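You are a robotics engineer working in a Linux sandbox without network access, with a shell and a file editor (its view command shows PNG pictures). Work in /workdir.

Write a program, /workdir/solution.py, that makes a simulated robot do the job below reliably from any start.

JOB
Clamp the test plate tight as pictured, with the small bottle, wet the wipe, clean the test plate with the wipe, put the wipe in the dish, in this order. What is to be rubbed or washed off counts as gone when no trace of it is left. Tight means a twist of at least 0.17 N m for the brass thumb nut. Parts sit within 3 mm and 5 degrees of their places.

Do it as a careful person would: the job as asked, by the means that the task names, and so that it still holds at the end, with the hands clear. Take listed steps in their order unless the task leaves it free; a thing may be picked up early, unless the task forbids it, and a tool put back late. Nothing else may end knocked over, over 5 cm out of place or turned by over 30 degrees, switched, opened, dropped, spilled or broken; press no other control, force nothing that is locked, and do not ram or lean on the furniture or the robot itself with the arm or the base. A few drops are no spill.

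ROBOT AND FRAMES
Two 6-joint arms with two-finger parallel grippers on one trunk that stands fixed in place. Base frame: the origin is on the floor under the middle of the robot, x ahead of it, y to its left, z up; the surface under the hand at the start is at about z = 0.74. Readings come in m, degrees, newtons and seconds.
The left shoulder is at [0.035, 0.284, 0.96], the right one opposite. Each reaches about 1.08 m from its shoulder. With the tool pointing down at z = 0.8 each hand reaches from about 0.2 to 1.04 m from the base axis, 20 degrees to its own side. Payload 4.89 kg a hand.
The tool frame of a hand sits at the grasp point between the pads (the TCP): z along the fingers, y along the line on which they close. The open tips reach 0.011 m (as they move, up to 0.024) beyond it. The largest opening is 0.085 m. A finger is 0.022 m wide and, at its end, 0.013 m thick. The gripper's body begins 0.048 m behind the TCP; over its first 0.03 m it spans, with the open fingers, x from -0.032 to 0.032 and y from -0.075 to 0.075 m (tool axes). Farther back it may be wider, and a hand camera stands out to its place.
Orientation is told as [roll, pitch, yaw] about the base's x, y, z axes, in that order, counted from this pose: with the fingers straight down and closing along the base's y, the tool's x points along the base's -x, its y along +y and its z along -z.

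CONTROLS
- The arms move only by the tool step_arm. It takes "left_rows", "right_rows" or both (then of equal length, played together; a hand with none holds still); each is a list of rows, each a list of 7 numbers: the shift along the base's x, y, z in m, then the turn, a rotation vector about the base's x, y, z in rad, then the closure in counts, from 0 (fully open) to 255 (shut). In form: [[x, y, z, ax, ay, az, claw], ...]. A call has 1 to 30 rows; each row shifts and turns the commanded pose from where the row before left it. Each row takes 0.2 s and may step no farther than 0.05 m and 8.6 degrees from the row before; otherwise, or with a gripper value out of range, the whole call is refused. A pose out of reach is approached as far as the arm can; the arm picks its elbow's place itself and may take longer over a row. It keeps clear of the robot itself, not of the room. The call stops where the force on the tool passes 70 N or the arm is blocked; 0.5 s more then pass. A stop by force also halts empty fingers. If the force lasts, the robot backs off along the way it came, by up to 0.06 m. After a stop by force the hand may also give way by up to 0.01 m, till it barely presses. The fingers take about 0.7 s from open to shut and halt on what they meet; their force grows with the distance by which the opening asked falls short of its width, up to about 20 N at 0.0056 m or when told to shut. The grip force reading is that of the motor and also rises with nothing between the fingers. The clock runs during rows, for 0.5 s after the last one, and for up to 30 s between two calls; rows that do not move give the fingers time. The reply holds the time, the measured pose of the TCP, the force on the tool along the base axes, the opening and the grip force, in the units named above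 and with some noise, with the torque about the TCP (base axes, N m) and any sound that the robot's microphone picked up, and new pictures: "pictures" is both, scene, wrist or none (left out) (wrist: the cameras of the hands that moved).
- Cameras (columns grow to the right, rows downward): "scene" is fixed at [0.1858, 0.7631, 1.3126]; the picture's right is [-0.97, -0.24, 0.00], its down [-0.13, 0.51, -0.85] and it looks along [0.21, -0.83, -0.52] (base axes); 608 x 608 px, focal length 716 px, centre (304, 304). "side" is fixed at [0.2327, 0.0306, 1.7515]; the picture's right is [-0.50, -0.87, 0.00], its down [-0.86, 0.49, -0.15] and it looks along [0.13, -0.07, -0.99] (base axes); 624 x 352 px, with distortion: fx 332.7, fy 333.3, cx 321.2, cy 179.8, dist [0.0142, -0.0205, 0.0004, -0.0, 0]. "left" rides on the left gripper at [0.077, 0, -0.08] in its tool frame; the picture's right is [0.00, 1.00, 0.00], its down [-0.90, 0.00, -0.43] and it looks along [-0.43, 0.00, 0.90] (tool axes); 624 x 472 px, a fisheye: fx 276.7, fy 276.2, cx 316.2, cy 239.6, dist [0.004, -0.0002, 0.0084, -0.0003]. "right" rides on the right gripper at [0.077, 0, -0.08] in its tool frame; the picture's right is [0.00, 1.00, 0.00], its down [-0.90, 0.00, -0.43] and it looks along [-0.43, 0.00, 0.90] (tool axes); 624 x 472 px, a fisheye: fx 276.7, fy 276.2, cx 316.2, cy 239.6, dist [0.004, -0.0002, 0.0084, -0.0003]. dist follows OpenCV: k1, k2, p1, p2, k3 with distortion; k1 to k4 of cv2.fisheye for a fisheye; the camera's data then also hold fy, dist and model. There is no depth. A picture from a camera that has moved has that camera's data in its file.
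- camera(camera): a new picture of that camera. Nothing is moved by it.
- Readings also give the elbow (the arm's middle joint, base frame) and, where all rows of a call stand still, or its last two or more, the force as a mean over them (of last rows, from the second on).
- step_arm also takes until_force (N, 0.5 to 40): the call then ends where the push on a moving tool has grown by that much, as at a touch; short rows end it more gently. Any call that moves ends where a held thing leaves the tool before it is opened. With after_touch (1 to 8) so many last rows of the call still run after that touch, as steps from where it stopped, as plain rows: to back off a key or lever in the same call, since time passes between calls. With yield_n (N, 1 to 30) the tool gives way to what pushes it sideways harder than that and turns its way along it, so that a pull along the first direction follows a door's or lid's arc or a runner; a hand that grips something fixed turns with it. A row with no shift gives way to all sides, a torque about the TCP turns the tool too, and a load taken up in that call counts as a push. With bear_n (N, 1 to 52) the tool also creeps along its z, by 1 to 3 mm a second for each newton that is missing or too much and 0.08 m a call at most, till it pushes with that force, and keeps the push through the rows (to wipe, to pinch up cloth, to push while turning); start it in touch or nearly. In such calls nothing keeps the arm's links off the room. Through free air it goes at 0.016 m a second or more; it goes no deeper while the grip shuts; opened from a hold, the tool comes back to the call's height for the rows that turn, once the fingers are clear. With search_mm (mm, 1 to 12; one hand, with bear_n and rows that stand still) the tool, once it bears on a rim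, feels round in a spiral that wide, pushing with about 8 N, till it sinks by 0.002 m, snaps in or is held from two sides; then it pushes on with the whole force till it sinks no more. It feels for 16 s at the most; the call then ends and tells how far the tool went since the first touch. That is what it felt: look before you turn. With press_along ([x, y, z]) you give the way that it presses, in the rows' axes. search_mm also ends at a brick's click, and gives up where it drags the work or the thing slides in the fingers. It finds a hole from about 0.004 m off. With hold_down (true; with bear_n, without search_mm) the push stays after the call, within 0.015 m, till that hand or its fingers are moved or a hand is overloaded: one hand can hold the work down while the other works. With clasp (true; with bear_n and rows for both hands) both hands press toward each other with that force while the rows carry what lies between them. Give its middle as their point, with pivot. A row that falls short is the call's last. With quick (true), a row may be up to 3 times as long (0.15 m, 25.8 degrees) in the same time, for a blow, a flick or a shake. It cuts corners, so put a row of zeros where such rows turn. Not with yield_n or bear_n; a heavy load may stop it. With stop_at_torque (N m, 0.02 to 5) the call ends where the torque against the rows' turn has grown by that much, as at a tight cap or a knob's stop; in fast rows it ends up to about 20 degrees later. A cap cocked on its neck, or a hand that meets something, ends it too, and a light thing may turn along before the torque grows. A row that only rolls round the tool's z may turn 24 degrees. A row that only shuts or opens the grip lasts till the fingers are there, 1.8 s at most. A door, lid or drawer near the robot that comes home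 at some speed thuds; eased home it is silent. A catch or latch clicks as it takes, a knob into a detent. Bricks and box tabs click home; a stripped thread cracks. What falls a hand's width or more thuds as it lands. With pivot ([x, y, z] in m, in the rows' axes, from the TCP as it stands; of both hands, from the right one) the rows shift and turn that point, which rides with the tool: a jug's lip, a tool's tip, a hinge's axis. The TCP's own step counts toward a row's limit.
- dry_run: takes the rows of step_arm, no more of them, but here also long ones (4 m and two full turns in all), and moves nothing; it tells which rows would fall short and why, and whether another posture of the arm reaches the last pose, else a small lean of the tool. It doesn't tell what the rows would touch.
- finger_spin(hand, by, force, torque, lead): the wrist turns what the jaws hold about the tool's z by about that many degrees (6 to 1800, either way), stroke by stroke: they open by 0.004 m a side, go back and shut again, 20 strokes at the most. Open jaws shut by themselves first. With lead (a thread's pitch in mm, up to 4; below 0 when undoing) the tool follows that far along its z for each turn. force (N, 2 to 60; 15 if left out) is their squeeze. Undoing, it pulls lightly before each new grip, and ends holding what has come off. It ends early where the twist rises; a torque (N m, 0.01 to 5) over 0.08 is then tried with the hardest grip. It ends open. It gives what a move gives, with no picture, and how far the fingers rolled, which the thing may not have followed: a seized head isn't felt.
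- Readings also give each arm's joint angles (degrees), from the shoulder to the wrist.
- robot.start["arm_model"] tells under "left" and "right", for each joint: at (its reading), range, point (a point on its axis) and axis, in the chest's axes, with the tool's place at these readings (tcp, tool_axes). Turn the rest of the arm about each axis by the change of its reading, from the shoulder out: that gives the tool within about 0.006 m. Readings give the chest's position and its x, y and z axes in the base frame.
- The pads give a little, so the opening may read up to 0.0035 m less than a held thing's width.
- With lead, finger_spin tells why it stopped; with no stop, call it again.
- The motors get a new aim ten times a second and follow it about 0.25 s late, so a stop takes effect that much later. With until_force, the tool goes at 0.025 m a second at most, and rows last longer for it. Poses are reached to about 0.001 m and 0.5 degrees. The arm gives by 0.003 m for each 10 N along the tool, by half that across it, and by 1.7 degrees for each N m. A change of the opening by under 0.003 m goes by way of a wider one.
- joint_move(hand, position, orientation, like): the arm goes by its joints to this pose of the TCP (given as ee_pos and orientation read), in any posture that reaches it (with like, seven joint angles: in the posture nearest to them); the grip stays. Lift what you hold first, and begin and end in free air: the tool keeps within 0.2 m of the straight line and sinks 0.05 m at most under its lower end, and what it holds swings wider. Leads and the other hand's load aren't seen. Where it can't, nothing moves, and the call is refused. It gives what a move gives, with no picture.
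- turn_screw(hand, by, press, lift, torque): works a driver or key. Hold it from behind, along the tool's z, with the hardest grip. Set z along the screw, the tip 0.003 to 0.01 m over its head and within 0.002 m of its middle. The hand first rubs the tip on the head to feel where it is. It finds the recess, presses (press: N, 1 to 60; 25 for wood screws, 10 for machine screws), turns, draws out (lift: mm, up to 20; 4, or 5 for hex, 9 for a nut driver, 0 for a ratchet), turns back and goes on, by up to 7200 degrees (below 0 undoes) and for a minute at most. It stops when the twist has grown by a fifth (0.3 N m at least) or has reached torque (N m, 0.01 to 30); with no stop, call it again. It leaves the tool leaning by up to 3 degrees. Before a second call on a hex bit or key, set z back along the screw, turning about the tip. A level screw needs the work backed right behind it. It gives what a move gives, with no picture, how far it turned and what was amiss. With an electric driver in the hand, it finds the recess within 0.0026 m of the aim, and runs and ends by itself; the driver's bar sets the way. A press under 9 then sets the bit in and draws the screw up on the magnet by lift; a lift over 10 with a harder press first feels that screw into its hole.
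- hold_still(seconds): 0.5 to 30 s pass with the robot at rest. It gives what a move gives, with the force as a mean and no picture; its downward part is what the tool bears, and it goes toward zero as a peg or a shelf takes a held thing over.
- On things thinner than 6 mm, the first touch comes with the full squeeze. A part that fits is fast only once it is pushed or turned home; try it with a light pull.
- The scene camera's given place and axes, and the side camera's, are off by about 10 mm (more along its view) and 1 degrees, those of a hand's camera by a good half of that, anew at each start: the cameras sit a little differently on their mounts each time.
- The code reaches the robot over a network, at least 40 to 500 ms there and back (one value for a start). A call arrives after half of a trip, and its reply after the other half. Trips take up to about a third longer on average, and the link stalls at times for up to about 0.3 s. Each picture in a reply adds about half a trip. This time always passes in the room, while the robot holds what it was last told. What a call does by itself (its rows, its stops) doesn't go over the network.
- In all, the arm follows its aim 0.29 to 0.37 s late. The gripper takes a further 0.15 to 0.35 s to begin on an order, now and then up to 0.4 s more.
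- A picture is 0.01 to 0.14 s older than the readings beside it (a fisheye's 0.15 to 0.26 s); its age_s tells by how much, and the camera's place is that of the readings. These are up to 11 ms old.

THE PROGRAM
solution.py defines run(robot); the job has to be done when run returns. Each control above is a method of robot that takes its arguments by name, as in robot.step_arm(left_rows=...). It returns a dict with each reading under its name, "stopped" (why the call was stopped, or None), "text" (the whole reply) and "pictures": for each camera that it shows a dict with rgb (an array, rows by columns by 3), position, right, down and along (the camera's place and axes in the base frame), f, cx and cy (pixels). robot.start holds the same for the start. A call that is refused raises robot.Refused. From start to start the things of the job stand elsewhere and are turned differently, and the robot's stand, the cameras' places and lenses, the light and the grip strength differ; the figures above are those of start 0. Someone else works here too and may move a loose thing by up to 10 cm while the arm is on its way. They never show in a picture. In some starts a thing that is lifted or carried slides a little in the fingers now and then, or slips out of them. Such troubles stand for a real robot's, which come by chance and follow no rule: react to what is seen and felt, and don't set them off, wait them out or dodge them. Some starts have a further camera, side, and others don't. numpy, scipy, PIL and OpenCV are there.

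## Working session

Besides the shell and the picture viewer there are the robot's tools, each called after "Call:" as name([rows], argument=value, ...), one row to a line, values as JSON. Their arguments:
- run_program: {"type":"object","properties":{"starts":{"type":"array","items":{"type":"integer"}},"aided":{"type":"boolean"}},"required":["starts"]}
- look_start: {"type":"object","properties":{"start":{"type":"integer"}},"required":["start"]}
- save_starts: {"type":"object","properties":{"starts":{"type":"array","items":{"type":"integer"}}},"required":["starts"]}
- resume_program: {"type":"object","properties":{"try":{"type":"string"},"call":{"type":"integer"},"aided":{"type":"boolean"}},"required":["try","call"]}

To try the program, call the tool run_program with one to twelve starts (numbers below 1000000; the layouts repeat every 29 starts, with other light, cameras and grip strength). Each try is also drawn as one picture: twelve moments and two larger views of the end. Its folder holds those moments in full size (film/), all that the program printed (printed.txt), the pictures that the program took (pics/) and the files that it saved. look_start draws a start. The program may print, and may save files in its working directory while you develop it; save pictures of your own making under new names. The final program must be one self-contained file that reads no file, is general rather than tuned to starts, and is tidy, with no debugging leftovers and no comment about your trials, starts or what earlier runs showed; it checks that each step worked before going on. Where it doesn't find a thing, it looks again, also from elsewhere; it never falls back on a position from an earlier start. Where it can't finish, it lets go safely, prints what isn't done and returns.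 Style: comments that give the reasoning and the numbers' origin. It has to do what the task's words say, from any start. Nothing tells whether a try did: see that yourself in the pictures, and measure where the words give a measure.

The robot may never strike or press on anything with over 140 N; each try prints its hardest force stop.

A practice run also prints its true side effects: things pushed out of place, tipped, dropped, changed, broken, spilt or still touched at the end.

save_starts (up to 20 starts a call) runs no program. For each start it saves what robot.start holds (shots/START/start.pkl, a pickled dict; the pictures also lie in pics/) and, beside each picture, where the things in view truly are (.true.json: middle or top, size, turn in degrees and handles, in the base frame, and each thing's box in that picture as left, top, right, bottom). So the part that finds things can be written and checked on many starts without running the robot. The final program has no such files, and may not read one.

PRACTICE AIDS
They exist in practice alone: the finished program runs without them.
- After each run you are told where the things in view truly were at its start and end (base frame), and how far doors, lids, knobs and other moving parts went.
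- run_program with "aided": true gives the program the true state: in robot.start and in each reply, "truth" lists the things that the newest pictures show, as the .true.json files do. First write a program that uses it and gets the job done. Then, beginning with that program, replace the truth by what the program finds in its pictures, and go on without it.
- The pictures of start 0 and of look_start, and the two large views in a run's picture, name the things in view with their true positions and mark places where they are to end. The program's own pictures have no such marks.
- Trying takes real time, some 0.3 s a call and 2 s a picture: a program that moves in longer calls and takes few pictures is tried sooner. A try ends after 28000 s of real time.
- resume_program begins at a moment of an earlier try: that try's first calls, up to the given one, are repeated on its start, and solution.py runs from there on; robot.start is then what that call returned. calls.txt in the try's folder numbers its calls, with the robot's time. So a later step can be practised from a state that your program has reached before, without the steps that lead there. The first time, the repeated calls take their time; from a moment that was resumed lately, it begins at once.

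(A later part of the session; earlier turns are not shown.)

View /workdir/pics/m2.png

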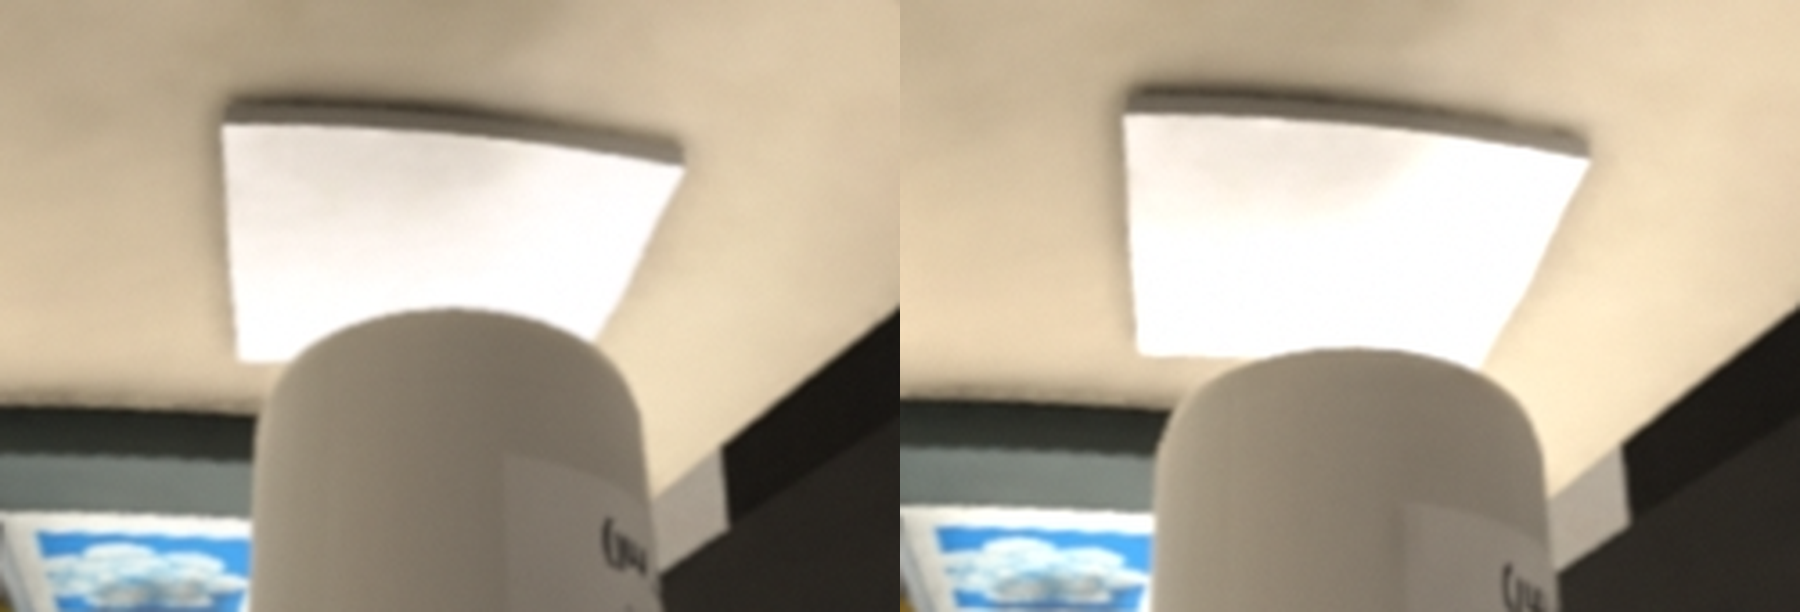

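Call:
run_program(starts=[545,546,547,548,549,550,551,552,553,554,555,556])

```text
start 545: the program ran to its end; ended at 1098 s after 293 calls; force stops 0; side effects: none; picture: runs/070_start545/film.png
truly, at the start (base frame, m): test plate middle [0.332, 0.296, 0.749], turned -94.0 degrees; head clamp bar middle [0.461, 0.299, 0.746], turned -83.0 degrees; tail clamp bar middle [0.555, 0.095, 0.747], turned 85.0 degrees; brass thumb nut middle [0.541, 0.261, 0.747], turned 65.0 degrees; brass thumb nut middle [0.49, 0.077, 0.747], turned -31.0 degrees; small bottle middle [0.399, -0.24, 0.813], turned 6.0 degrees; wipe middle [0.302, -0.21, 0.743]; waste top [0.537, -0.11, 0.744], turned -90.0 degrees; small bottle flip lid middle [0.395, -0.209, 0.902], turned to 130.0 degrees (shut 0.0, open 140.0); small bottle cap middle [0.399, -0.24, 0.88], turned 6.0 degrees; scrap tray middle [0.402, 0.505, 0.757], turned -90.0 degrees; keeper cap middle [0.402, 0.64, 0.874], turned -90.0 degrees; dish middle [0.537, -0.11, 0.751], turned -90.0 degrees; leaflet middle [0.739, 0.002, 0.873], turned -90.0 degrees; gum pipe middle [0.402, 0.745, 0.853], turned -90.0 degrees; steel roller middle [0.402, 0.745, 0.819], turned -90.0 degrees
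truly, at the end (base frame, m): test plate middle [0.353, -0.001, 0.765], turned -90.0 degrees; head clamp bar middle [0.406, 0.0, 0.763], turned -90.0 degrees; tail clamp bar middle [0.289, 0.0, 0.764], turned -90.0 degrees; brass thumb nut middle [0.406, -0.06, 0.777], turned -8.0 degrees; brass thumb nut middle [0.406, 0.06, 0.777], turned 129.0 degrees; small bottle middle [0.414, -0.243, 0.813], turned 4.0 degrees; wipe middle [0.534, -0.109, 0.746]; waste top [0.537, -0.11, 0.744], turned -90.0 degrees; keeper cap middle [0.402, 0.64, 0.874], turned -90.0 degrees; gum pipe middle [0.402, 0.745, 0.853], turned -90.0 degrees; steel roller middle [0.402, 0.745, 0.819], turned -90.0 degrees; scrap tray middle [0.402, 0.505, 0.757], turned -90.0 degrees; small bottle cap middle [0.414, -0.243, 0.88], turned 4.0 degrees; new blue roller middle [0.402, 0.745, 0.786], turned -90.0 degrees; small bottle flip lid middle [0.412, -0.212, 0.902], turned to 130.1 degrees (shut 0.0, open 140.0)
truly, parts that move: small bottle flip lid turns from 0 (shut) to 140 (open) degrees: 130 at the start, 130 to 130.1 on the way, 130.1 at the end
Trouble: the nut is not where it was
Trouble: the nut is not where it was
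Done.

start 546: the program ran to its end; ended at 1032 s after 288 calls; force stops 0; side effects: none; picture: runs/070_start546/film.png
truly, at the start (base frame, m): test plate middle [0.376, 0.171, 0.749], turned -99.0 degrees; head clamp bar middle [0.509, 0.204, 0.746], turned -87.0 degrees; tail clamp bar middle [0.554, 0.164, 0.747], turned -89.0 degrees; brass thumb nut middle [0.544, -0.122, 0.747], turned -89.0 degrees; brass thumb nut middle [0.609, 0.098, 0.747], turned -125.0 degrees; small bottle middle [0.61, -0.151, 0.813], turned -149.0 degrees; wipe middle [0.352, -0.31, 0.743]; waste top [0.573, -0.292, 0.744], turned -90.0 degrees; small bottle flip lid middle [0.626, -0.177, 0.902], turned to 130.0 degrees (shut 0.0, open 140.0); small bottle cap middle [0.61, -0.151, 0.88], turned -149.0 degrees; leaflet middle [0.787, -0.133, 0.873], turned -85.0 degrees; dish middle [0.573, -0.292, 0.751], turned -90.0 degrees; scrap tray middle [0.452, 0.405, 0.757], turned -90.0 degrees; keeper cap middle [0.452, 0.54, 0.874], turned -90.0 degrees
truly, at the end (base frame, m): test plate middle [0.403, -0.1, 0.765], turned -90.0 degrees; head clamp bar middle [0.456, -0.1, 0.763], turned -90.0 degrees; tail clamp bar middle [0.339, -0.1, 0.764], turned -90.0 degrees; brass thumb nut middle [0.456, -0.04, 0.777], turned 53.0 degrees; brass thumb nut middle [0.456, -0.16, 0.777], turned 13.0 degrees; small bottle middle [0.61, -0.151, 0.813], turned -149.0 degrees; wipe middle [0.576, -0.29, 0.747]; waste top [0.573, -0.292, 0.744], turned -90.0 degrees; keeper cap middle [0.452, 0.54, 0.874], turned -90.0 degrees; gum pipe middle [0.452, 0.645, 0.853], turned -90.0 degrees; steel roller middle [0.452, 0.645, 0.819], turned -90.0 degrees; new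 blue roller middle [0.452, 0.645, 0.786], turned -90.0 degrees; scrap tray middle [0.452, 0.405, 0.757], turned -90.0 degrees
truly, parts that move: small bottle flip lid turns from 0 (shut) to 140 (open) degrees: 130 at the start, 130 to 130.1 on the way, 130.1 at the end
Done.

start 547: the program ran to its end; ended at 495 s after 572 calls; force stops 0; side effects: none; picture: runs/070_start547/film.png
truly, at the start (base frame, m): test plate middle [0.358, 0.343, 0.749], turned 95.0 degrees; head clamp bar middle [0.481, 0.343, 0.746], turned -93.0 degrees; tail clamp bar middle [0.538, 0.349, 0.747], turned 92.0 degrees; brass thumb nut middle [0.636, 0.22, 0.747], turned -7.0 degrees; brass thumb nut middle [0.6, -0.009, 0.747], turned 21.0 degrees; small bottle middle [0.527, 0.004, 0.813], turned 113.0 degrees; wipe middle [0.352, -0.16, 0.743]; waste top [0.574, -0.148, 0.744], turned -3.0 degrees; small bottle flip lid middle [0.499, -0.008, 0.902], turned to 130.0 degrees (shut 0.0, open 140.0); small bottle cap middle [0.527, 0.004, 0.88], turned 113.0 degrees; keeper cap middle [0.452, 0.69, 0.874], turned -90.0 degrees; gum pipe middle [0.452, 0.795, 0.853], turned -90.0 degrees; dish middle [0.574, -0.148, 0.751], turned -3.0 degrees; scrap tray middle [0.452, 0.555, 0.757], turned -90.0 degrees; leaflet middle [0.788, 0.038, 0.873], turned -89.0 degrees; steel roller middle [0.452, 0.795, 0.819], turned -90.0 degrees
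truly, at the end (base frame, m): test plate middle [0.344, 0.342, 0.749], turned 95.0 degrees; head clamp bar middle [0.481, 0.343, 0.746], turned -93.0 degrees; tail clamp bar middle [0.538, 0.349, 0.747], turned 92.0 degrees; brass thumb nut middle [0.636, 0.22, 0.747], turned -7.0 degrees; brass thumb nut middle [0.6, -0.009, 0.747], turned 21.0 degrees; small bottle middle [0.527, 0.004, 0.813], turned 113.0 degrees; wipe middle [0.352, -0.16, 0.743]; waste top [0.574, -0.148, 0.744], turned -3.0 degrees; keeper cap middle [0.452, 0.69, 0.874], turned -90.0 degrees; gum pipe middle [0.452, 0.795, 0.853], turned -90.0 degrees; scrap tray middle [0.452, 0.555, 0.757], turned -90.0 degrees; steel roller middle [0.452, 0.795, 0.819], turned -90.0 degrees; new blue roller middle [0.452, 0.795, 0.786], turned -90.0 degrees; keeper cap middle [0.452, 0.9, 0.874], turned -90.0 degrees
truly, parts that move: small bottle flip lid turns from 0 (shut) to 140 (open) degrees: 130 at the start, 130 to 130 on the way, 130 at the end
Trouble: stopped in row 8 (left hand): the held thing left the tool; the commanded pose is now the measured one
Trouble: no way to take the plate
Trouble: no way to take the plate
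Trouble: no way to take the plate
Trouble: no way to take the plate
Trouble: no way to take the plate
Trouble: no way to take the plate
Trouble: no way to take the plate
Trouble: no way to take the plate
Trouble: no way to take the plate
Not done: put the plate on the studs; put the silver bar on; tighten the left nut; tighten the right nut; click the red bar on; wet the wipe; clean the plate; put the wipe in the dish; see that the red bar still holds

start 548: the program ran to its end; ended at 1028 s after 271 calls; force stops 0; side effects: none; picture: runs/070_start548/film.png
truly, at the start (base frame, m): test plate middle [0.405, 0.235, 0.749], turned -84.0 degrees; head clamp bar middle [0.545, 0.264, 0.746], turned -85.0 degrees; tail clamp bar middle [0.598, 0.196, 0.747], turned -86.0 degrees; brass thumb nut middle [0.703, 0.177, 0.747], turned -20.0 degrees; brass thumb nut middle [0.665, 0.069, 0.747], turned -15.0 degrees; small bottle middle [0.488, -0.24, 0.813], turned -164.0 degrees; wipe middle [0.402, -0.26, 0.743]; waste top [0.62, -0.191, 0.744], turned -113.0 degrees; small bottle flip lid middle [0.496, -0.269, 0.902], turned to 130.0 degrees (shut 0.0, open 140.0); small bottle cap middle [0.488, -0.24, 0.88], turned -164.0 degrees; scrap tray middle [0.502, 0.455, 0.757], turned -90.0 degrees; keeper cap middle [0.502, 0.59, 0.874], turned -90.0 degrees; dish middle [0.62, -0.191, 0.751], turned -113.0 degrees; leaflet middle [0.85, -0.087, 0.873], turned -82.0 degrees; light switch rocker middle [0.996, -0.42, 1.143], turned to 7.0 degrees (shut -7.0, open 7.0); gum pipe middle [0.502, 0.695, 0.853], turned -90.0 degrees
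truly, at the end (base frame, m): test plate middle [0.453, -0.05, 0.765], turned -90.0 degrees; head clamp bar middle [0.506, -0.05, 0.763], turned -90.0 degrees; tail clamp bar middle [0.389, -0.05, 0.764], turned -90.0 degrees; brass thumb nut middle [0.506, 0.01, 0.777], turned 31.0 degrees; brass thumb nut middle [0.506, -0.11, 0.777], turned 127.0 degrees; small bottle middle [0.504, -0.263, 0.813], turned -164.0 degrees; wipe middle [0.622, -0.191, 0.747]; waste top [0.62, -0.192, 0.744], turned -113.0 degrees; keeper cap middle [0.502, 0.59, 0.874], turned -90.0 degrees; gum pipe middle [0.502, 0.695, 0.853], turned -90.0 degrees; small bottle flip lid middle [0.513, -0.293, 0.902], turned to 130.1 degrees (shut 0.0, open 140.0); steel roller middle [0.502, 0.695, 0.819], turned -90.0 degrees; new blue roller middle [0.502, 0.695, 0.786], turned -90.0 degrees; small bottle cap middle [0.504, -0.263, 0.88], turned -164.0 degrees; scrap tray middle [0.502, 0.455, 0.757], turned -90.0 degrees
truly, parts that move: small bottle flip lid turns from 0 (shut) to 140 (open) degrees: 130 at the start, 130 to 130.1 on the way, 130.1 at the end; light switch rocker turns from -7 (shut) to 7 (open) degrees: 7 at the start, 7 to 7 on the way, 7 at the end
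Trouble: the nut is not where it was
Trouble: the nut is not where it was
Done.

start 549: the program ran to its end; ended at 1119 s after 345 calls; force stops 0; side effects: none; picture: runs/070_start549/film.png
truly, at the start (base frame, m): test plate middle [0.623, 0.221, 0.749], turned 98.0 degrees; head clamp bar middle [0.761, 0.265, 0.746], turned -93.0 degrees; tail clamp bar middle [0.834, 0.186, 0.747], turned -101.0 degrees; brass thumb nut middle [0.8, 0.006, 0.747], turned -165.0 degrees; brass thumb nut middle [0.645, -0.324, 0.747], turned 47.0 degrees; small bottle middle [0.771, -0.318, 0.813], turned 76.0 degrees; wipe middle [0.602, -0.26, 0.743]; waste top [0.812, -0.196, 0.744], turned -100.0 degrees; small bottle flip lid middle [0.741, -0.311, 0.902], turned to 130.0 degrees (shut 0.0, open 140.0); small bottle cap middle [0.771, -0.318, 0.88], turned 76.0 degrees; scrap tray middle [0.702, 0.455, 0.757], turned -90.0 degrees; keeper cap middle [0.702, 0.59, 0.874], turned -90.0 degrees; dish middle [0.812, -0.196, 0.751], turned -100.0 degrees
truly, at the end (base frame, m): test plate middle [0.653, -0.051, 0.765], turned -90.0 degrees; head clamp bar middle [0.706, -0.05, 0.763], turned -91.0 degrees; tail clamp bar middle [0.589, -0.05, 0.764], turned -90.0 degrees; brass thumb nut middle [0.706, 0.01, 0.777], turned -49.0 degrees; brass thumb nut middle [0.706, -0.11, 0.777], turned -29.0 degrees; small bottle middle [0.771, -0.32, 0.813], turned 78.0 degrees; wipe middle [0.602, -0.26, 0.742]; waste top [0.812, -0.196, 0.744], turned -100.0 degrees; keeper cap middle [0.702, 0.59, 0.874], turned -90.0 degrees
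truly, parts that move: small bottle flip lid turns from 0 (shut) to 140 (open) degrees: 130 at the start, 130 to 130.1 on the way, 130.1 at the end
Trouble: the silver bar is not where it was
Trouble: the silver bar is not where it was
Trouble: stopped in row 7 (left hand): the held thing left the tool; the commanded pose is now the measured one
Trouble: stopped in row 5 (right hand): the held thing left the tool; the commanded pose is now the measured one
Trouble: 'NoneType' object is not subscriptable
Trouble: 'NoneType' object is not subscriptable
Trouble: 'NoneType' object is not subscriptable
Trouble: 'NoneType' object is not subscriptable
Trouble: 'NoneType' object is not subscriptable
Trouble: 'NoneType' object is not subscriptable
Trouble: 'NoneType' object is not subscriptable
Trouble: 'NoneType' object is not subscriptable
Trouble: 'NoneType' object is not subscriptable
Trouble: 'NoneType' object is not subscriptable
Not done: clean the plate; put the wipe in the dish; see that the red bar still holds

start 550: the program ran to its end; ended at 1161 s after 343 calls; force stops 0; side effects: none; picture: runs/070_start550/film.png
truly, at the start (base frame, m): test plate middle [0.745, 0.237, 0.749], turned -133.0 degrees; head clamp bar middle [0.853, 0.171, 0.746], turned -134.0 degrees; tail clamp bar middle [0.784, 0.008, 0.747], turned -142.0 degrees; brass thumb nut middle [0.716, -0.148, 0.747], turned 45.0 degrees; brass thumb nut middle [0.865, -0.021, 0.747], turned 17.0 degrees; small bottle middle [0.466, -0.19, 0.813], turned -81.0 degrees; wipe middle [0.383, -0.115, 0.743]; waste top [0.575, -0.248, 0.744], turned -138.0 degrees; small bottle flip lid middle [0.496, -0.185, 0.902], turned to 130.0 degrees (shut 0.0, open 140.0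); small bottle cap middle [0.466, -0.19, 0.88], turned -81.0 degrees; dish middle [0.575, -0.248, 0.751], turned -138.0 degrees; leaflet middle [0.899, -0.203, 0.873], turned -130.0 degrees
truly, at the end (base frame, m): test plate middle [0.568, -0.002, 0.765], turned -135.0 degrees; head clamp bar middle [0.606, -0.04, 0.763], turned -135.0 degrees; tail clamp bar middle [0.523, 0.043, 0.764], turned -135.0 degrees; brass thumb nut middle [0.648, 0.003, 0.777], turned -38.0 degrees; brass thumb nut middle [0.563, -0.082, 0.777], turned -96.0 degrees; small bottle middle [0.467, -0.186, 0.813], turned -79.0 degrees; wipe middle [0.574, -0.249, 0.747]; waste top [0.575, -0.248, 0.744], turned -138.0 degrees; light switch rocker middle [0.69, -0.648, 1.143], turned to 7.0 degrees (shut -7.0, open 7.0)
truly, parts that move: small bottle flip lid turns from 0 (shut) to 140 (open) degrees: 130 at the start, 130 to 130.1 on the way, 130.1 at the end; light switch rocker turns from -7 (shut) to 7 (open) degrees: 7 at the start, 7 to 7 on the way, 7 at the end
Trouble: stopped in row 9 (left hand): the held thing left the tool; the commanded pose is now the measured one
Done.

start 551: the program ran to its end; ended at 1309 s after 368 calls; force stops 0; side effects: none; picture: runs/070_start551/film.png
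truly, at the start (base frame, m): test plate middle [0.33, 0.16, 0.749], turned 85.0 degrees; head clamp bar middle [0.458, 0.247, 0.746], turned 83.0 degrees; tail clamp bar middle [0.585, 0.179, 0.747], turned 88.0 degrees; brass thumb nut middle [0.523, -0.235, 0.747], turned -43.0 degrees; brass thumb nut middle [0.567, 0.025, 0.747], turned -173.0 degrees; small bottle middle [0.377, -0.248, 0.813], turned -88.0 degrees; wipe middle [0.302, -0.26, 0.743]; waste top [0.534, -0.129, 0.744], turned -86.0 degrees; small bottle flip lid middle [0.408, -0.247, 0.902], turned to 130.0 degrees (shut 0.0, open 140.0); small bottle cap middle [0.377, -0.248, 0.88], turned -88.0 degrees; leaflet middle [0.74, -0.086, 0.873], turned -89.0 degrees; dish middle [0.534, -0.129, 0.751], turned -86.0 degrees; scrap tray middle [0.402, 0.455, 0.757], turned -90.0 degrees; light switch rocker middle [0.896, -0.42, 1.143], turned to 7.0 degrees (shut -7.0, open 7.0); keeper cap middle [0.402, 0.59, 0.874], turned -90.0 degrees; leaflet middle [0.691, 0.695, 0.873], turned -90.0 degrees
truly, at the end (base frame, m): test plate middle [0.351, -0.05, 0.765], turned -90.0 degrees; head clamp bar middle [0.406, -0.051, 0.763], turned 90.0 degrees; tail clamp bar middle [0.289, -0.05, 0.764], turned 90.0 degrees; brass thumb nut middle [0.406, -0.11, 0.777], turned -40.0 degrees; brass thumb nut middle [0.406, 0.01, 0.777], turned 117.0 degrees; small bottle middle [0.365, -0.241, 0.813], turned -88.0 degrees; wipe middle [0.537, -0.125, 0.747]; waste top [0.534, -0.128, 0.744], turned -86.0 degrees; keeper cap middle [0.402, 0.59, 0.874], turned -90.0 degrees; gum pipe middle [0.402, 0.695, 0.853], turned -90.0 degrees; steel roller middle [0.402, 0.695, 0.819], turned -90.0 degrees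; keeper cap middle [0.402, 0.8, 0.874], turned -90.0 degrees; new blue roller middle [0.402, 0.695, 0.786], turned -90.0 degrees; small bottle flip lid middle [0.396, -0.241, 0.902], turned to 130.2 degrees (shut 0.0, open 140.0); small bottle cap middle [0.365, -0.241, 0.88], turned -88.0 degrees; scrap tray middle [0.402, 0.455, 0.757], turned -90.0 degrees
truly, parts that move: small bottle flip lid turns from 0 (shut) to 140 (open) degrees: 130 at the start, 130 to 130.2 on the way, 130.2 at the end; light switch rocker turns from -7 (shut) to 7 (open) degrees: 7 at the start, 7 to 7 on the way, 7 at the end
Done.

start 552: the program ran to its end; ended at 1099 s after 309 calls; force stops 0; side effects: none; picture: runs/070_start552/film.png
truly, at the start (base frame, m): test plate middle [0.402, 0.211, 0.749], turned -93.0 degrees; head clamp bar middle [0.563, 0.244, 0.746], turned 109.0 degrees; tail clamp bar middle [0.699, 0.198, 0.747], turned -91.0 degrees; brass thumb nut middle [0.695, -0.011, 0.747], turned 131.0 degrees; brass thumb nut middle [0.471, -0.256, 0.747], turned -116.0 degrees; small bottle middle [0.545, -0.263, 0.813], turned 15.0 degrees; wipe middle [0.402, -0.26, 0.743]; waste top [0.655, -0.15, 0.744], turned -90.0 degrees; small bottle flip lid middle [0.537, -0.233, 0.902], turned to 130.0 degrees (shut 0.0, open 140.0); small bottle cap middle [0.545, -0.263, 0.88], turned 15.0 degrees; dish middle [0.655, -0.15, 0.751], turned -90.0 degrees; leaflet middle [0.837, -0.074, 0.873], turned -88.0 degrees; scrap tray middle [0.502, 0.455, 0.757], turned -90.0 degrees; keeper cap middle [0.502, 0.59, 0.874], turned -90.0 degrees
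truly, at the end (base frame, m): test plate middle [0.452, -0.05, 0.765], turned -90.0 degrees; head clamp bar middle [0.506, -0.049, 0.763], turned 90.0 degrees; tail clamp bar middle [0.389, -0.05, 0.764], turned -90.0 degrees; brass thumb nut middle [0.506, 0.01, 0.777], turned 131.0 degrees; brass thumb nut middle [0.506, -0.11, 0.777], turned -159.0 degrees; small bottle middle [0.546, -0.263, 0.813], turned 13.0 degrees; wipe middle [0.654, -0.148, 0.747]; waste top [0.655, -0.15, 0.744], turned -90.0 degrees; keeper cap middle [0.502, 0.59, 0.874], turned -90.0 degrees; gum pipe middle [0.502, 0.695, 0.853], turned -90.0 degrees; steel roller middle [0.502, 0.695, 0.819], turned -90.0 degrees; keeper cap middle [0.502, 0.8, 0.874], turned -90.0 degrees; new blue roller middle [0.502, 0.695, 0.786], turned -90.0 degrees; small bottle cap middle [0.546, -0.263, 0.88], turned 13.0 degrees; scrap tray middle [0.502, 0.455, 0.757], turned -90.0 degrees; small bottle flip lid middle [0.539, -0.233, 0.902], turned to 130.1 degrees (shut 0.0, open 140.0)
truly, parts that move: small bottle flip lid turns from 0 (shut) to 140 (open) degrees: 130 at the start, 130 to 130.1 on the way, 130.1 at the end
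Trouble: the silver bar is not where it was
Done.

start 553: the program ran to its end; ended at 1046 s after 365 calls; force stops 0; side effects: none; picture: runs/070_start553/film.png
truly, at the start (base frame, m): test plate middle [0.327, 0.215, 0.749], turned -93.0 degrees; head clamp bar middle [0.445, 0.253, 0.746], turned -86.0 degrees; tail clamp bar middle [0.516, 0.194, 0.747], turned -91.0 degrees; brass thumb nut middle [0.465, 0.036, 0.747], turned 29.0 degrees; brass thumb nut middle [0.593, 0.202, 0.747], turned 107.0 degrees; small bottle middle [0.557, 0.005, 0.813], turned 102.0 degrees; wipe middle [0.302, -0.26, 0.743]; waste top [0.544, -0.171, 0.744], turned -100.0 degrees; small bottle flip lid middle [0.527, -0.001, 0.902], turned to 130.0 degrees (shut 0.0, open 140.0); small bottle cap middle [0.557, 0.005, 0.88], turned 102.0 degrees; scrap tray middle [0.402, 0.455, 0.757], turned -90.0 degrees; keeper cap middle [0.402, 0.59, 0.874], turned -90.0 degrees; leaflet middle [0.733, -0.031, 0.873], turned -87.0 degrees; dish middle [0.544, -0.171, 0.751], turned -100.0 degrees; gum pipe middle [0.402, 0.695, 0.853], turned -90.0 degrees; steel roller middle [0.402, 0.695, 0.819], turned -90.0 degrees
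truly, at the end (base frame, m): test plate middle [0.352, -0.05, 0.765], turned -90.0 degrees; head clamp bar middle [0.405, -0.05, 0.763], turned -90.0 degrees; tail clamp bar middle [0.289, -0.05, 0.764], turned 90.0 degrees; brass thumb nut middle [0.406, 0.01, 0.777], turned -167.0 degrees; brass thumb nut middle [0.406, -0.11, 0.777], turned 35.0 degrees; small bottle middle [0.556, 0.006, 0.813], turned 102.0 degrees; wipe middle [0.546, -0.171, 0.747]; waste top [0.544, -0.171, 0.744], turned -100.0 degrees; keeper cap middle [0.402, 0.59, 0.874], turned -90.0 degrees; gum pipe middle [0.402, 0.695, 0.853], turned -90.0 degrees; steel roller middle [0.402, 0.695, 0.819], turned -90.0 degrees; keeper cap middle [0.402, 0.8, 0.874], turned -90.0 degrees; new blue roller middle [0.402, 0.695, 0.786], turned -90.0 degrees; scrap tray middle [0.402, 0.455, 0.757], turned -90.0 degrees
truly, parts that move: small bottle flip lid turns from 0 (shut) to 140 (open) degrees: 130 at the start, 130 to 130.1 on the way, 130.1 at the end
Trouble: stopped in row 2 (left hand): the held thing left the tool; the commanded pose is now the measured one
Done.

start 554: the program ran to its end; ended at 1000 s after 350 calls; force stops 0; side effects: none; picture: runs/070_start554/film.png
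truly, at the start (base frame, m): test plate middle [0.346, 0.209, 0.749], turned -89.0 degrees; head clamp bar middle [0.461, 0.255, 0.746], turned -92.0 degrees; tail clamp bar middle [0.523, 0.138, 0.747], turned -85.0 degrees; brass thumb nut middle [0.391, -0.246, 0.747], turned -42.0 degrees; brass thumb nut middle [0.582, 0.122, 0.747], turned -120.0 degrees; small bottle middle [0.524, -0.283, 0.813], turned -145.0 degrees; wipe middle [0.302, -0.26, 0.743]; waste top [0.559, -0.142, 0.744], turned -110.0 degrees; small bottle flip lid middle [0.542, -0.309, 0.902], turned to 130.0 degrees (shut 0.0, open 140.0); small bottle cap middle [0.524, -0.283, 0.88], turned -145.0 degrees; dish middle [0.559, -0.142, 0.751], turned -110.0 degrees; leaflet middle [0.751, 0.035, 0.873], turned -91.0 degrees; scrap tray middle [0.402, 0.455, 0.757], turned -90.0 degrees; keeper cap middle [0.402, 0.59, 0.874], turned -90.0 degrees
truly, at the end (base frame, m): test plate middle [0.353, -0.05, 0.765], turned -90.0 degrees; head clamp bar middle [0.407, -0.051, 0.763], turned -90.0 degrees; tail clamp bar middle [0.289, -0.05, 0.764], turned 90.0 degrees; brass thumb nut middle [0.406, -0.11, 0.777], turned 96.0 degrees; brass thumb nut middle [0.406, 0.01, 0.777], turned 22.0 degrees; small bottle middle [0.523, -0.283, 0.813], turned -145.0 degrees; wipe middle [0.558, -0.142, 0.746]; waste top [0.559, -0.142, 0.744], turned -110.0 degrees; keeper cap middle [0.402, 0.59, 0.874], turned -90.0 degrees; gum pipe middle [0.402, 0.695, 0.853], turned -90.0 degrees; steel roller middle [0.402, 0.695, 0.819], turned -90.0 degrees; keeper cap middle [0.402, 0.8, 0.874], turned -90.0 degrees; small bottle flip lid middle [0.541, -0.308, 0.902], turned to 130.1 degrees (shut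 0.0, open 140.0); new blue roller middle [0.402, 0.695, 0.786], turned -90.0 degrees; small bottle cap middle [0.523, -0.283, 0.88], turned -145.0 degrees; scrap tray middle [0.402, 0.455, 0.757], turned -90.0 degrees
truly, parts that move: small bottle flip lid turns from 0 (shut) to 140 (open) degrees: 130 at the start, 130 to 130.1 on the way, 130.1 at the end
Done.

start 555: the program ran to its end; ended at 1054 s after 292 calls; force stops 0; side effects: none; picture: runs/070_start555/film.png
truly, at the start (base frame, m): test plate middle [0.371, 0.182, 0.749], turned -1.0 degrees; head clamp bar middle [0.516, 0.248, 0.746], turned -82.0 degrees; tail clamp bar middle [0.638, 0.241, 0.747], turned -94.0 degrees; brass thumb nut middle [0.567, 0.034, 0.747], turned 48.0 degrees; brass thumb nut middle [0.584, 0.082, 0.747], turned -78.0 degrees; small bottle middle [0.577, -0.039, 0.813], turned 75.0 degrees; wipe middle [0.352, -0.26, 0.743]; waste top [0.585, -0.24, 0.744], turned 116.0 degrees; small bottle flip lid middle [0.547, -0.031, 0.902], turned to 130.0 degrees (shut 0.0, open 140.0); small bottle cap middle [0.577, -0.039, 0.88], turned 75.0 degrees; dish middle [0.585, -0.24, 0.751], turned 116.0 degrees; keeper cap middle [0.452, 0.59, 0.874], turned -90.0 degrees; scrap tray middle [0.452, 0.455, 0.757], turned -90.0 degrees; leaflet middle [0.741, 0.695, 0.873], turned -90.0 degrees; leaflet middle [0.793, 0.038, 0.873], turned -91.0 degrees; gum pipe middle [0.452, 0.695, 0.853], turned -90.0 degrees
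truly, at the end (base frame, m): test plate middle [0.403, -0.05, 0.765], turned -90.0 degrees; head clamp bar middle [0.456, -0.05, 0.763], turned -90.0 degrees; tail clamp bar middle [0.339, -0.05, 0.764], turned -90.0 degrees; brass thumb nut middle [0.456, 0.01, 0.777], turned -166.0 degrees; brass thumb nut middle [0.456, -0.11, 0.777], turned 140.0 degrees; small bottle middle [0.578, -0.04, 0.813], turned 75.0 degrees; wipe middle [0.583, -0.242, 0.746]; waste top [0.585, -0.24, 0.744], turned 116.0 degrees; keeper cap middle [0.452, 0.59, 0.874], turned -90.0 degrees; gum pipe middle [0.452, 0.695, 0.853], turned -90.0 degrees; steel roller middle [0.452, 0.695, 0.819], turned -90.0 degrees; keeper cap middle [0.452, 0.8, 0.874], turned -90.0 degrees; new blue roller middle [0.452, 0.695, 0.786], turned -90.0 degrees; scrap tray middle [0.452, 0.455, 0.757], turned -90.0 degrees
truly, parts that move: small bottle flip lid turns from 0 (shut) to 140 (open) degrees: 130 at the start, 130 to 130.1 on the way, 130.1 at the end; light switch rocker turns from -7 (shut) to 7 (open) degrees: 7 at the start, 7 to 7 on the way, 7 at the end
Done.

start 556: the program ran to its end; ended at 1161 s after 336 calls; force stops 0; side effects: none; picture: runs/070_start556/film.png
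truly, at the start (base frame, m): test plate middle [0.45, 0.206, 0.749], turned -38.0 degrees; head clamp bar middle [0.665, 0.158, 0.746], turned 85.0 degrees; tail clamp bar middle [0.609, 0.211, 0.747], turned -93.0 degrees; brass thumb nut middle [0.663, -0.006, 0.747], turned -86.0 degrees; brass thumb nut middle [0.498, -0.159, 0.747], turned -71.0 degrees; small bottle middle [0.514, -0.247, 0.813], turned -29.0 degrees; wipe middle [0.402, -0.21, 0.743]; waste top [0.627, -0.157, 0.744], turned -89.0 degrees; small bottle flip lid middle [0.529, -0.22, 0.902], turned to 130.0 degrees (shut 0.0, open 140.0); small bottle cap middle [0.514, -0.247, 0.88], turned -29.0 degrees; dish middle [0.627, -0.157, 0.751], turned -89.0 degrees; scrap tray middle [0.502, 0.505, 0.757], turned -90.0 degrees; keeper cap middle [0.502, 0.64, 0.874], turned -90.0 degrees; leaflet middle [0.823, 0.003, 0.873], turned -86.0 degrees
truly, at the end (base frame, m): test plate middle [0.452, 0.001, 0.765], turned -90.0 degrees; head clamp bar middle [0.507, -0.001, 0.763], turned 90.0 degrees; tail clamp bar middle [0.389, 0.0, 0.764], turned -90.0 degrees; brass thumb nut middle [0.506, 0.06, 0.777], turned -53.0 degrees; brass thumb nut middle [0.506, -0.06, 0.777], turned -13.0 degrees; small bottle middle [0.517, -0.251, 0.813], turned -31.0 degrees; wipe middle [0.627, -0.156, 0.747]; waste top [0.627, -0.157, 0.744], turned -89.0 degrees; small bottle cap middle [0.517, -0.251, 0.88], turned -31.0 degrees; scrap tray middle [0.502, 0.505, 0.757], turned -90.0 degrees; small bottle flip lid middle [0.533, -0.224, 0.902], turned to 130.1 degrees (shut 0.0, open 140.0)
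truly, parts that move: small bottle flip lid turns from 0 (shut) to 140 (open) degrees: 130 at the start, 130 to 130.1 on the way, 130.1 at the end
Done.
```

```bash
cd /workdir && for s in 547 549; do ls runs/070_start$s/pics | grep png | tr '\n' ' '; echo; done; grep -n "no way to take the plate" -B95 -A75 solution.py | cut -d- -f2- | cut -c1-125
```

```text
000_left.png 000_right.png 000_scene.png 000_side.png 001_right.png 002_left.png 006_right.png 009_right.png 011_right.png 014_right.png 016_right.png 019_right.png 021_right.png 026_left.png 028_left.png 031_left.png 033_left.png 036_left.png 039_left.png 042_left.png 055_left.png 057_left.png 063_left.png 068_left.png 070_left.png 073_left.png 
000_left.png 000_right.png 000_scene.png 000_side.png 001_right.png 002_left.png 006_right.png 009_right.png 011_right.png 014_right.png 016_right.png 019_right.png 021_right.png 024_right.png 028_left.png 030_left.png 033_left.png 035_left.png 038_left.png 040_left.png 043_left.png 046_left.png 049_left.png 050_left.png 057_left.png 060_left.png 065_left.png 069_left.png 079_left.png 082_left.png 083_left.png 087_left.png 090_left.png 091_left.png 097_left.png 098_left.png 113_left.png 115_left.png 117_left.png 122_left.png 129_left.png 131_left.png 133_left.png 136_left.png 145_left.png 153_left.png 157_right.png 159_right.png 161_right.png 164_right.png 166_right.png 168_right.png 176_right.png 184_right.png 186_right.png 188_right.png 190_right.png 193_right.png 194_right.png 199_right.png 202_right.png 208_right.png 212_right.png 216_right.png 219_right.png 224_right.png 225_right.png 231_right.png 236_right.png 238_right.png 240_right.png 242_right.png 245_right.png 246_right.png 251_right.png 252_right.png 257_right.png 261_right.png 265_right.png 271_left.png 272_left.png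 277_left.png 278_left.png 282_left.png 288_left.png 295_left.png 302_left.png 308_left.png 311_left.png 314_left.png 324_left.png 332_left.png 346_left.png 348_left.png 351_right.png 353_right.png 355_right.png 366_right.png 376_right.png 379_left.png 
```

```bash
cd /workdir && n=$(grep -n "def persist" solution.py | cut -d: -f1); sed -n "$((n-45)),$((n+30))p" solution.py; n=$(grep -n "def clean_plate" solution.py | cut -d: -f1); sed -n "$((n-135)),$((n+60))p" solution.py
```

```text
        self.slide_wipe(self.on_base(0, 0, PLATE_TOP), start, [*lanes[:2], lanes[2] + [WIPE_REST]], 8)

    def lay_wipe(self):
        """Lay the wipe on the plate with its waist along the bars, which leaves room to take it again."""
        goal = self.on_base(*WIPE_REST, PLATE_TOP)
        y = np.clip(local(self.base.frame, self.wipe.frame[:3, 3])[1], -0.09, WIPE_REST[1])
        if not self.nudge_wipe(self.on_base(WIPE_REST[0], y, PLATE_TOP)):
            self.take_wipe(goal, aligned=True)
            self.drop_wipe(goal)
        self.see_wipe()
        if not self.between_bars():
            raise Trouble("the wipe is not on the plate")

    def clean_plate(self):
        """Rub till no smear is seen, and once more for what is too faint to see."""
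        self.see_wipe()
        clean = 0
        while clean < 2:
            if self.rubs == 6:
                print("Not sure: a trace of the smear may be left.")
                return
            if not self.between_bars():
                self.lay_wipe()
            self.rub()
            self.rubs += 1
            self.see_wipe()
            # The smear reads about 0.35, the clean plate 0.03 to 0.07.
            clean = clean + 1 if self.smear() < 0.1 else 0

    def in_dish(self):
        self.look_at(self.dish, 0.2)
        self.see_wipe()
        return np.all(abs(local(self.dish.frame, self.wipe.frame[:3, 3])[:2]) < (0.022, 0.018))

    def stow_wipe(self):
        """Lay the wipe in the middle of the dish."""
        if not self.in_dish():
            if not self.nudge_wipe(self.dish.frame):
                self.take_wipe(self.dish.frame)
                self.drop_wipe(self.dish.frame, onto=self.dish)
            if not self.in_dish():
                raise Trouble("the wipe is not in the dish")

    # ----- seeing it through

    def persist(self, step, attempts=10):
        """Do a step; after a trouble clear up, look anew and try another way.  Tells whether it got done."""
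        for attempt in range(attempts):
            self.whim = min(0.25 * attempt, 1.25)
            try:
                if attempt:
                    self.recover()
                step()
                return True
            except Exception as trouble:  # whatever it is, the hand must not be left holding something
                print("Trouble:", trouble)
        return False


def run(robot):
    """The order of clamping is that of the leaflet: plate, silver bar, nuts tight, red bar till it clicks."""
    job = Job(robot)
    steps = {"find the things": job.get_acquainted,
             "put the plate on the studs": job.mount_plate,
             "put the silver bar on": job.mount_head_bar,
             "tighten the left nut": lambda: job.fasten(STUD_Y),
             "tighten the right nut": lambda: job.fasten(-STUD_Y),
             "click the red bar on": job.mount_tail_bar,
             "wet the wipe": job.wet_wipe,
             "clean the plate": job.clean_plate,
             "put the wipe in the dish": job.stow_wipe,
             "see that the red bar still holds": job.keep_tail_bar}
    left = list(itertools.dropwhile(lambda name: job.persist(steps[name]), steps))
    job.persist(job.recover)
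    if not job.persist(job.return_bottle):
        left.append("put the bottle back")
                width, grip = np.clip(high - low + spare, 0.03, 0.073), frame(yaw=yaw) @ frame(x, (low + high) / 2)
                closing = np.concatenate([carried(self.wipe.frame @ grip @ frame(z=tip_depth(o)), gripper_balls(o))
                                          for o in np.linspace(0, width + 0.012, 5)])
                levels = (z for z in (0, PLATE_TOP) if gap(closing + [0, 0, z, 0], [slab]) > -0.002
                          and gap(closing + [0, 0, z, 0], upright) > 0.003)
                # A fingertip that lands on the cloth slides over it, so the wipe has to fit in.
                cost = 20 * (high - low + abs(x)) + 3 * (high - low > 0.072) - 50 * spare
                grips += [(cost + 100 * z, grip @ frame(z=z + tip_depth(width + 0.012)), width)
                          for z in itertools.islice(levels, 1)]
        return grips

    def take_wipe(self, goal, aligned=False):
        """Gather the wipe from its edges and lift it, with a grip that also fits at the goal frame.

        It doesn't fold up, so only the last 4 mm of the pads hold it.  That bears a straight
        move, but it works loose as the hand turns; so the hand keeps its yaw all the way.  If
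        aligned, that had best be the goal's.
        """
        wipe, flat, blocks = self.wipe, self.wipe in self.things, self.blocks(self.wipe, self.bottle)

        def endings(grip):
            pick = pose_of(wipe.frame @ grip)
            put = np.r_[goal[:3, 3] + [0, 0, 0.024], pick[3:]]
            cost = 2 * cramped(self.room_at([raised(put, 0.012)], gripper_balls(0.045), blocks))
            cost += aligned * abs(wrap(pick[3] - yaw_of(goal), 180)) / 45
            return [(cost, [at_height(pick, HIGH), at_height(put, HIGH), put], None)]

        grips = [(0, frame(z=tip_depth(0.085) + 0.001, yaw=yaw), 0.079) for yaw in range(0, 360, 90)]
        grip, opening, _, _ = self.plan(wipe, grips if flat else self.wipe_grips(), endings)
        hand = self.hand
        if flat:
            self.post_lookouts()
            self.approach(wipe, grip, opening)
            self.things.remove(wipe)
        self.travel(raised(pose_of(wipe.frame @ grip), 0.016), claw=claw_for(opening))
        hand.lower(0.025, force=2)
        if hand.frame[2, 3] > (wipe.frame @ grip)[2, 3] + 0.007:
            raise Trouble("the fingers met something beside the wipe")
        hand.gather(0.022 if flat else 0.019)
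        wipe.frame = frame(*place(hand.frame, [0, 0, -tip_depth(0)]), yaw_of(hand.frame))
        hand.take(wipe)
        hand.lift(0.02, pace=0.008)
        # The gathered cloth pushes back with 2 to 6 N; empty fingers read under 0.6.
        if hand.grip < 0.8:
            hand.open()
            raise Trouble("the fingers have missed the wipe")

    def drop_wipe(self, goal, onto=None):
        """Lower the fingertips to the ground at the goal frame and let the wipe go; onto is checked first."""
        hand = self.hand
        self.travel(np.r_[goal[:3, 3] + [0, 0, 0.055], hand.pose[3:]], pace=0.02, look=bool(onto))
        if onto:
            self.check(onto, self.last_view())
        hand.lower(0.04, force=2)
        hand.lift(0.0015)
        self.wipe.frame = goal
        hand.open(0.05)
        # An arched wipe stays sprung between the fingers till they are wider than it is, and
        # for that there is room only above the bars and the dish's rim.
        hand.lift(0.017, pace=0.008)
        hand.open(0.085)
        hand.lift(0.03, pace=0.01)

    def between_bars(self):
        x, y, _ = local(self.base.frame, self.wipe.frame[:3, 3])
        return self.wipe not in self.things and abs(x - WIPE_REST[0]) < 0.024 and abs(y) < 0.12

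    def smear(self):
        """How much darker than the plate round it the darkest part of the smear is, as a logarithm.

        In the blue channel the print all but vanishes.  The light is fitted to a rim round the smear.
        """
        view = self.look_down(self.on_base(0, -0.01, PLATE_TOP), 0.14)
        u, v = np.mgrid[-0.038:0.066:0.001, -0.034:0.035:0.001]
        spots = place(self.on_base(0, 0, PLATE_TOP, -90), np.stack([u, v, 0 * u], -1))
        rgb, seen = view.colours(spots)
        # The wipe and its shadow are left out.
        seen &= spatial.KDTree(self.patch[:, :2]).query(spots[..., :2])[0] > 0.015
        shade = np.log(ndimage.gaussian_filter(rgb[..., 2], 2) + 0.01)
        terms, rim = np.stack([u ** 0, u, v, u * u, u * v, v * v], -1), (abs(u - 0.01) > 0.043) | (abs(v) > 0.029)
        if seen[~rim].mean() < 0.8:
            return np.inf
        dark = np.zeros_like(shade)
        for _ in range(3):
            plain = rim & seen & (dark < 0.08)
            dark = terms @ np.linalg.lstsq(terms[plain], shade[plain], rcond=None)[0] - shade
        return np.percentile(dark[seen & ~rim], 99)

    def slide_wipe(self, ground, start, strokes, force):
        """Press the shut fingertips on the wipe and take it along.

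        The start and the strokes, each a list of spots, are given as x and y in the ground frame.
        """
        spots = [start, *itertools.chain(*strokes)]
        ways = [[pose_of(ground @ frame(*spot, tip_depth(0), yaw)) for spot in spots] for yaw in (90, -90)]
        legs, _ = self.choose([(hand.arm.strain(leg[0]), hand, [leg], None) for leg in ways for hand in self.hands
                               if self.room_at(leg, gripper_balls(0), self.tall_blocks()[1:]) > 0.003])
        if legs is None:
            raise Trouble("no way to slide the wipe")
        hand = self.hand
        self.travel(raised(legs[0][0], 0.03), claw=255)
        hand.lower(0.035, force=2, pace=0.002)
        for stroke in strokes:
            way = [np.r_[place(ground, [*spot, 0])[:2], hand.pose[2:]] for spot in stroke]
            hand.play([np.zeros(6)] * 2 + hand.steps(way, 0.014, 5), bear_n=force)
        hand.lift(0.04, pace=0.01)
        self.wipe.frame = ground @ frame(*spots[-1])

    def nudge_wipe(self, hollow):
        """Slide a wipe that leans on a bar or a wall to the middle of the hollow, if enough of it lies there."""
        offset, room = local(hollow, self.wipe.frame[:3, 3])[:2], np.array([0.028, 0.024])
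        start = np.clip(offset, -room, room)
        if self.wipe in self.things or np.hypot(*(offset - start)) > 0.025:
            return False
        self.slide_wipe(hollow, start, [[np.clip(start - offset, -room, room)]], 3)
        return True

    def rub(self):
        """Push the wipe to and fro over the plate; held between the fingers, it wouldn't touch it."""
        # The smear is 0.045 m wide and the fingertips cover 0.026 m, hence three lanes.
        lanes = [[(x, 0.06), (x, -0.066), (x, 0.06)] for x in (0.011, -0.002, -0.015)]
        start = local(self.base.frame, self.wipe.frame[:3, 3])[:2]
        self.slide_wipe(self.on_base(0, 0, PLATE_TOP), start, [*lanes[:2], lanes[2] + [WIPE_REST]], 8)

    def lay_wipe(self):
        """Lay the wipe on the plate with its waist along the bars, which leaves room to take it again."""
        goal = self.on_base(*WIPE_REST, PLATE_TOP)
        y = np.clip(local(self.base.frame, self.wipe.frame[:3, 3])[1], -0.09, WIPE_REST[1])
        if not self.nudge_wipe(self.on_base(WIPE_REST[0], y, PLATE_TOP)):
            self.take_wipe(goal, aligned=True)
            self.drop_wipe(goal)
        self.see_wipe()
        if not self.between_bars():
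            raise Trouble("the wipe is not on the plate")

    def clean_plate(self):
        """Rub till no smear is seen, and once more for what is too faint to see."""
        self.see_wipe()
        clean = 0
        while clean < 2:
            if self.rubs == 6:
                print("Not sure: a trace of the smear may be left.")
                return
            if not self.between_bars():
                self.lay_wipe()
            self.rub()
            self.rubs += 1
            self.see_wipe()
            # The smear reads about 0.35, the clean plate 0.03 to 0.07.
            clean = clean + 1 if self.smear() < 0.1 else 0

    def in_dish(self):
        self.look_at(self.dish, 0.2)
        self.see_wipe()
        return np.all(abs(local(self.dish.frame, self.wipe.frame[:3, 3])[:2]) < (0.022, 0.018))

    def stow_wipe(self):
        """Lay the wipe in the middle of the dish."""
        if not self.in_dish():
            if not self.nudge_wipe(self.dish.frame):
                self.take_wipe(self.dish.frame)
                self.drop_wipe(self.dish.frame, onto=self.dish)
            if not self.in_dish():
                raise Trouble("the wipe is not in the dish")

    # ----- seeing it through

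    def persist(self, step, attempts=10):
        """Do a step; after a trouble clear up, look anew and try another way.  Tells whether it got done."""
        for attempt in range(attempts):
            self.whim = min(0.25 * attempt, 1.25)
            try:
                if attempt:
                    self.recover()
                step()
                return True
            except Exception as trouble:  # whatever it is, the hand must not be left holding something
                print("Trouble:", trouble)
        return False


def run(robot):
    """The order of clamping is that of the leaflet: plate, silver bar, nuts tight, red bar till it clicks."""
    job = Job(robot)
    steps = {"find the things": job.get_acquainted,
             "put the plate on the studs": job.mount_plate,
             "put the silver bar on": job.mount_head_bar,
             "tighten the left nut": lambda: job.fasten(STUD_Y),
             "tighten the right nut": lambda: job.fasten(-STUD_Y),
             "click the red bar on": job.mount_tail_bar,
             "wet the wipe": job.wet_wipe,
             "clean the plate": job.clean_plate,
             "put the wipe in the dish": job.stow_wipe,
             "see that the red bar still holds": job.keep_tail_bar}
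    left = list(itertools.dropwhile(lambda name: job.persist(steps[name]), steps))
    job.persist(job.recover)
```

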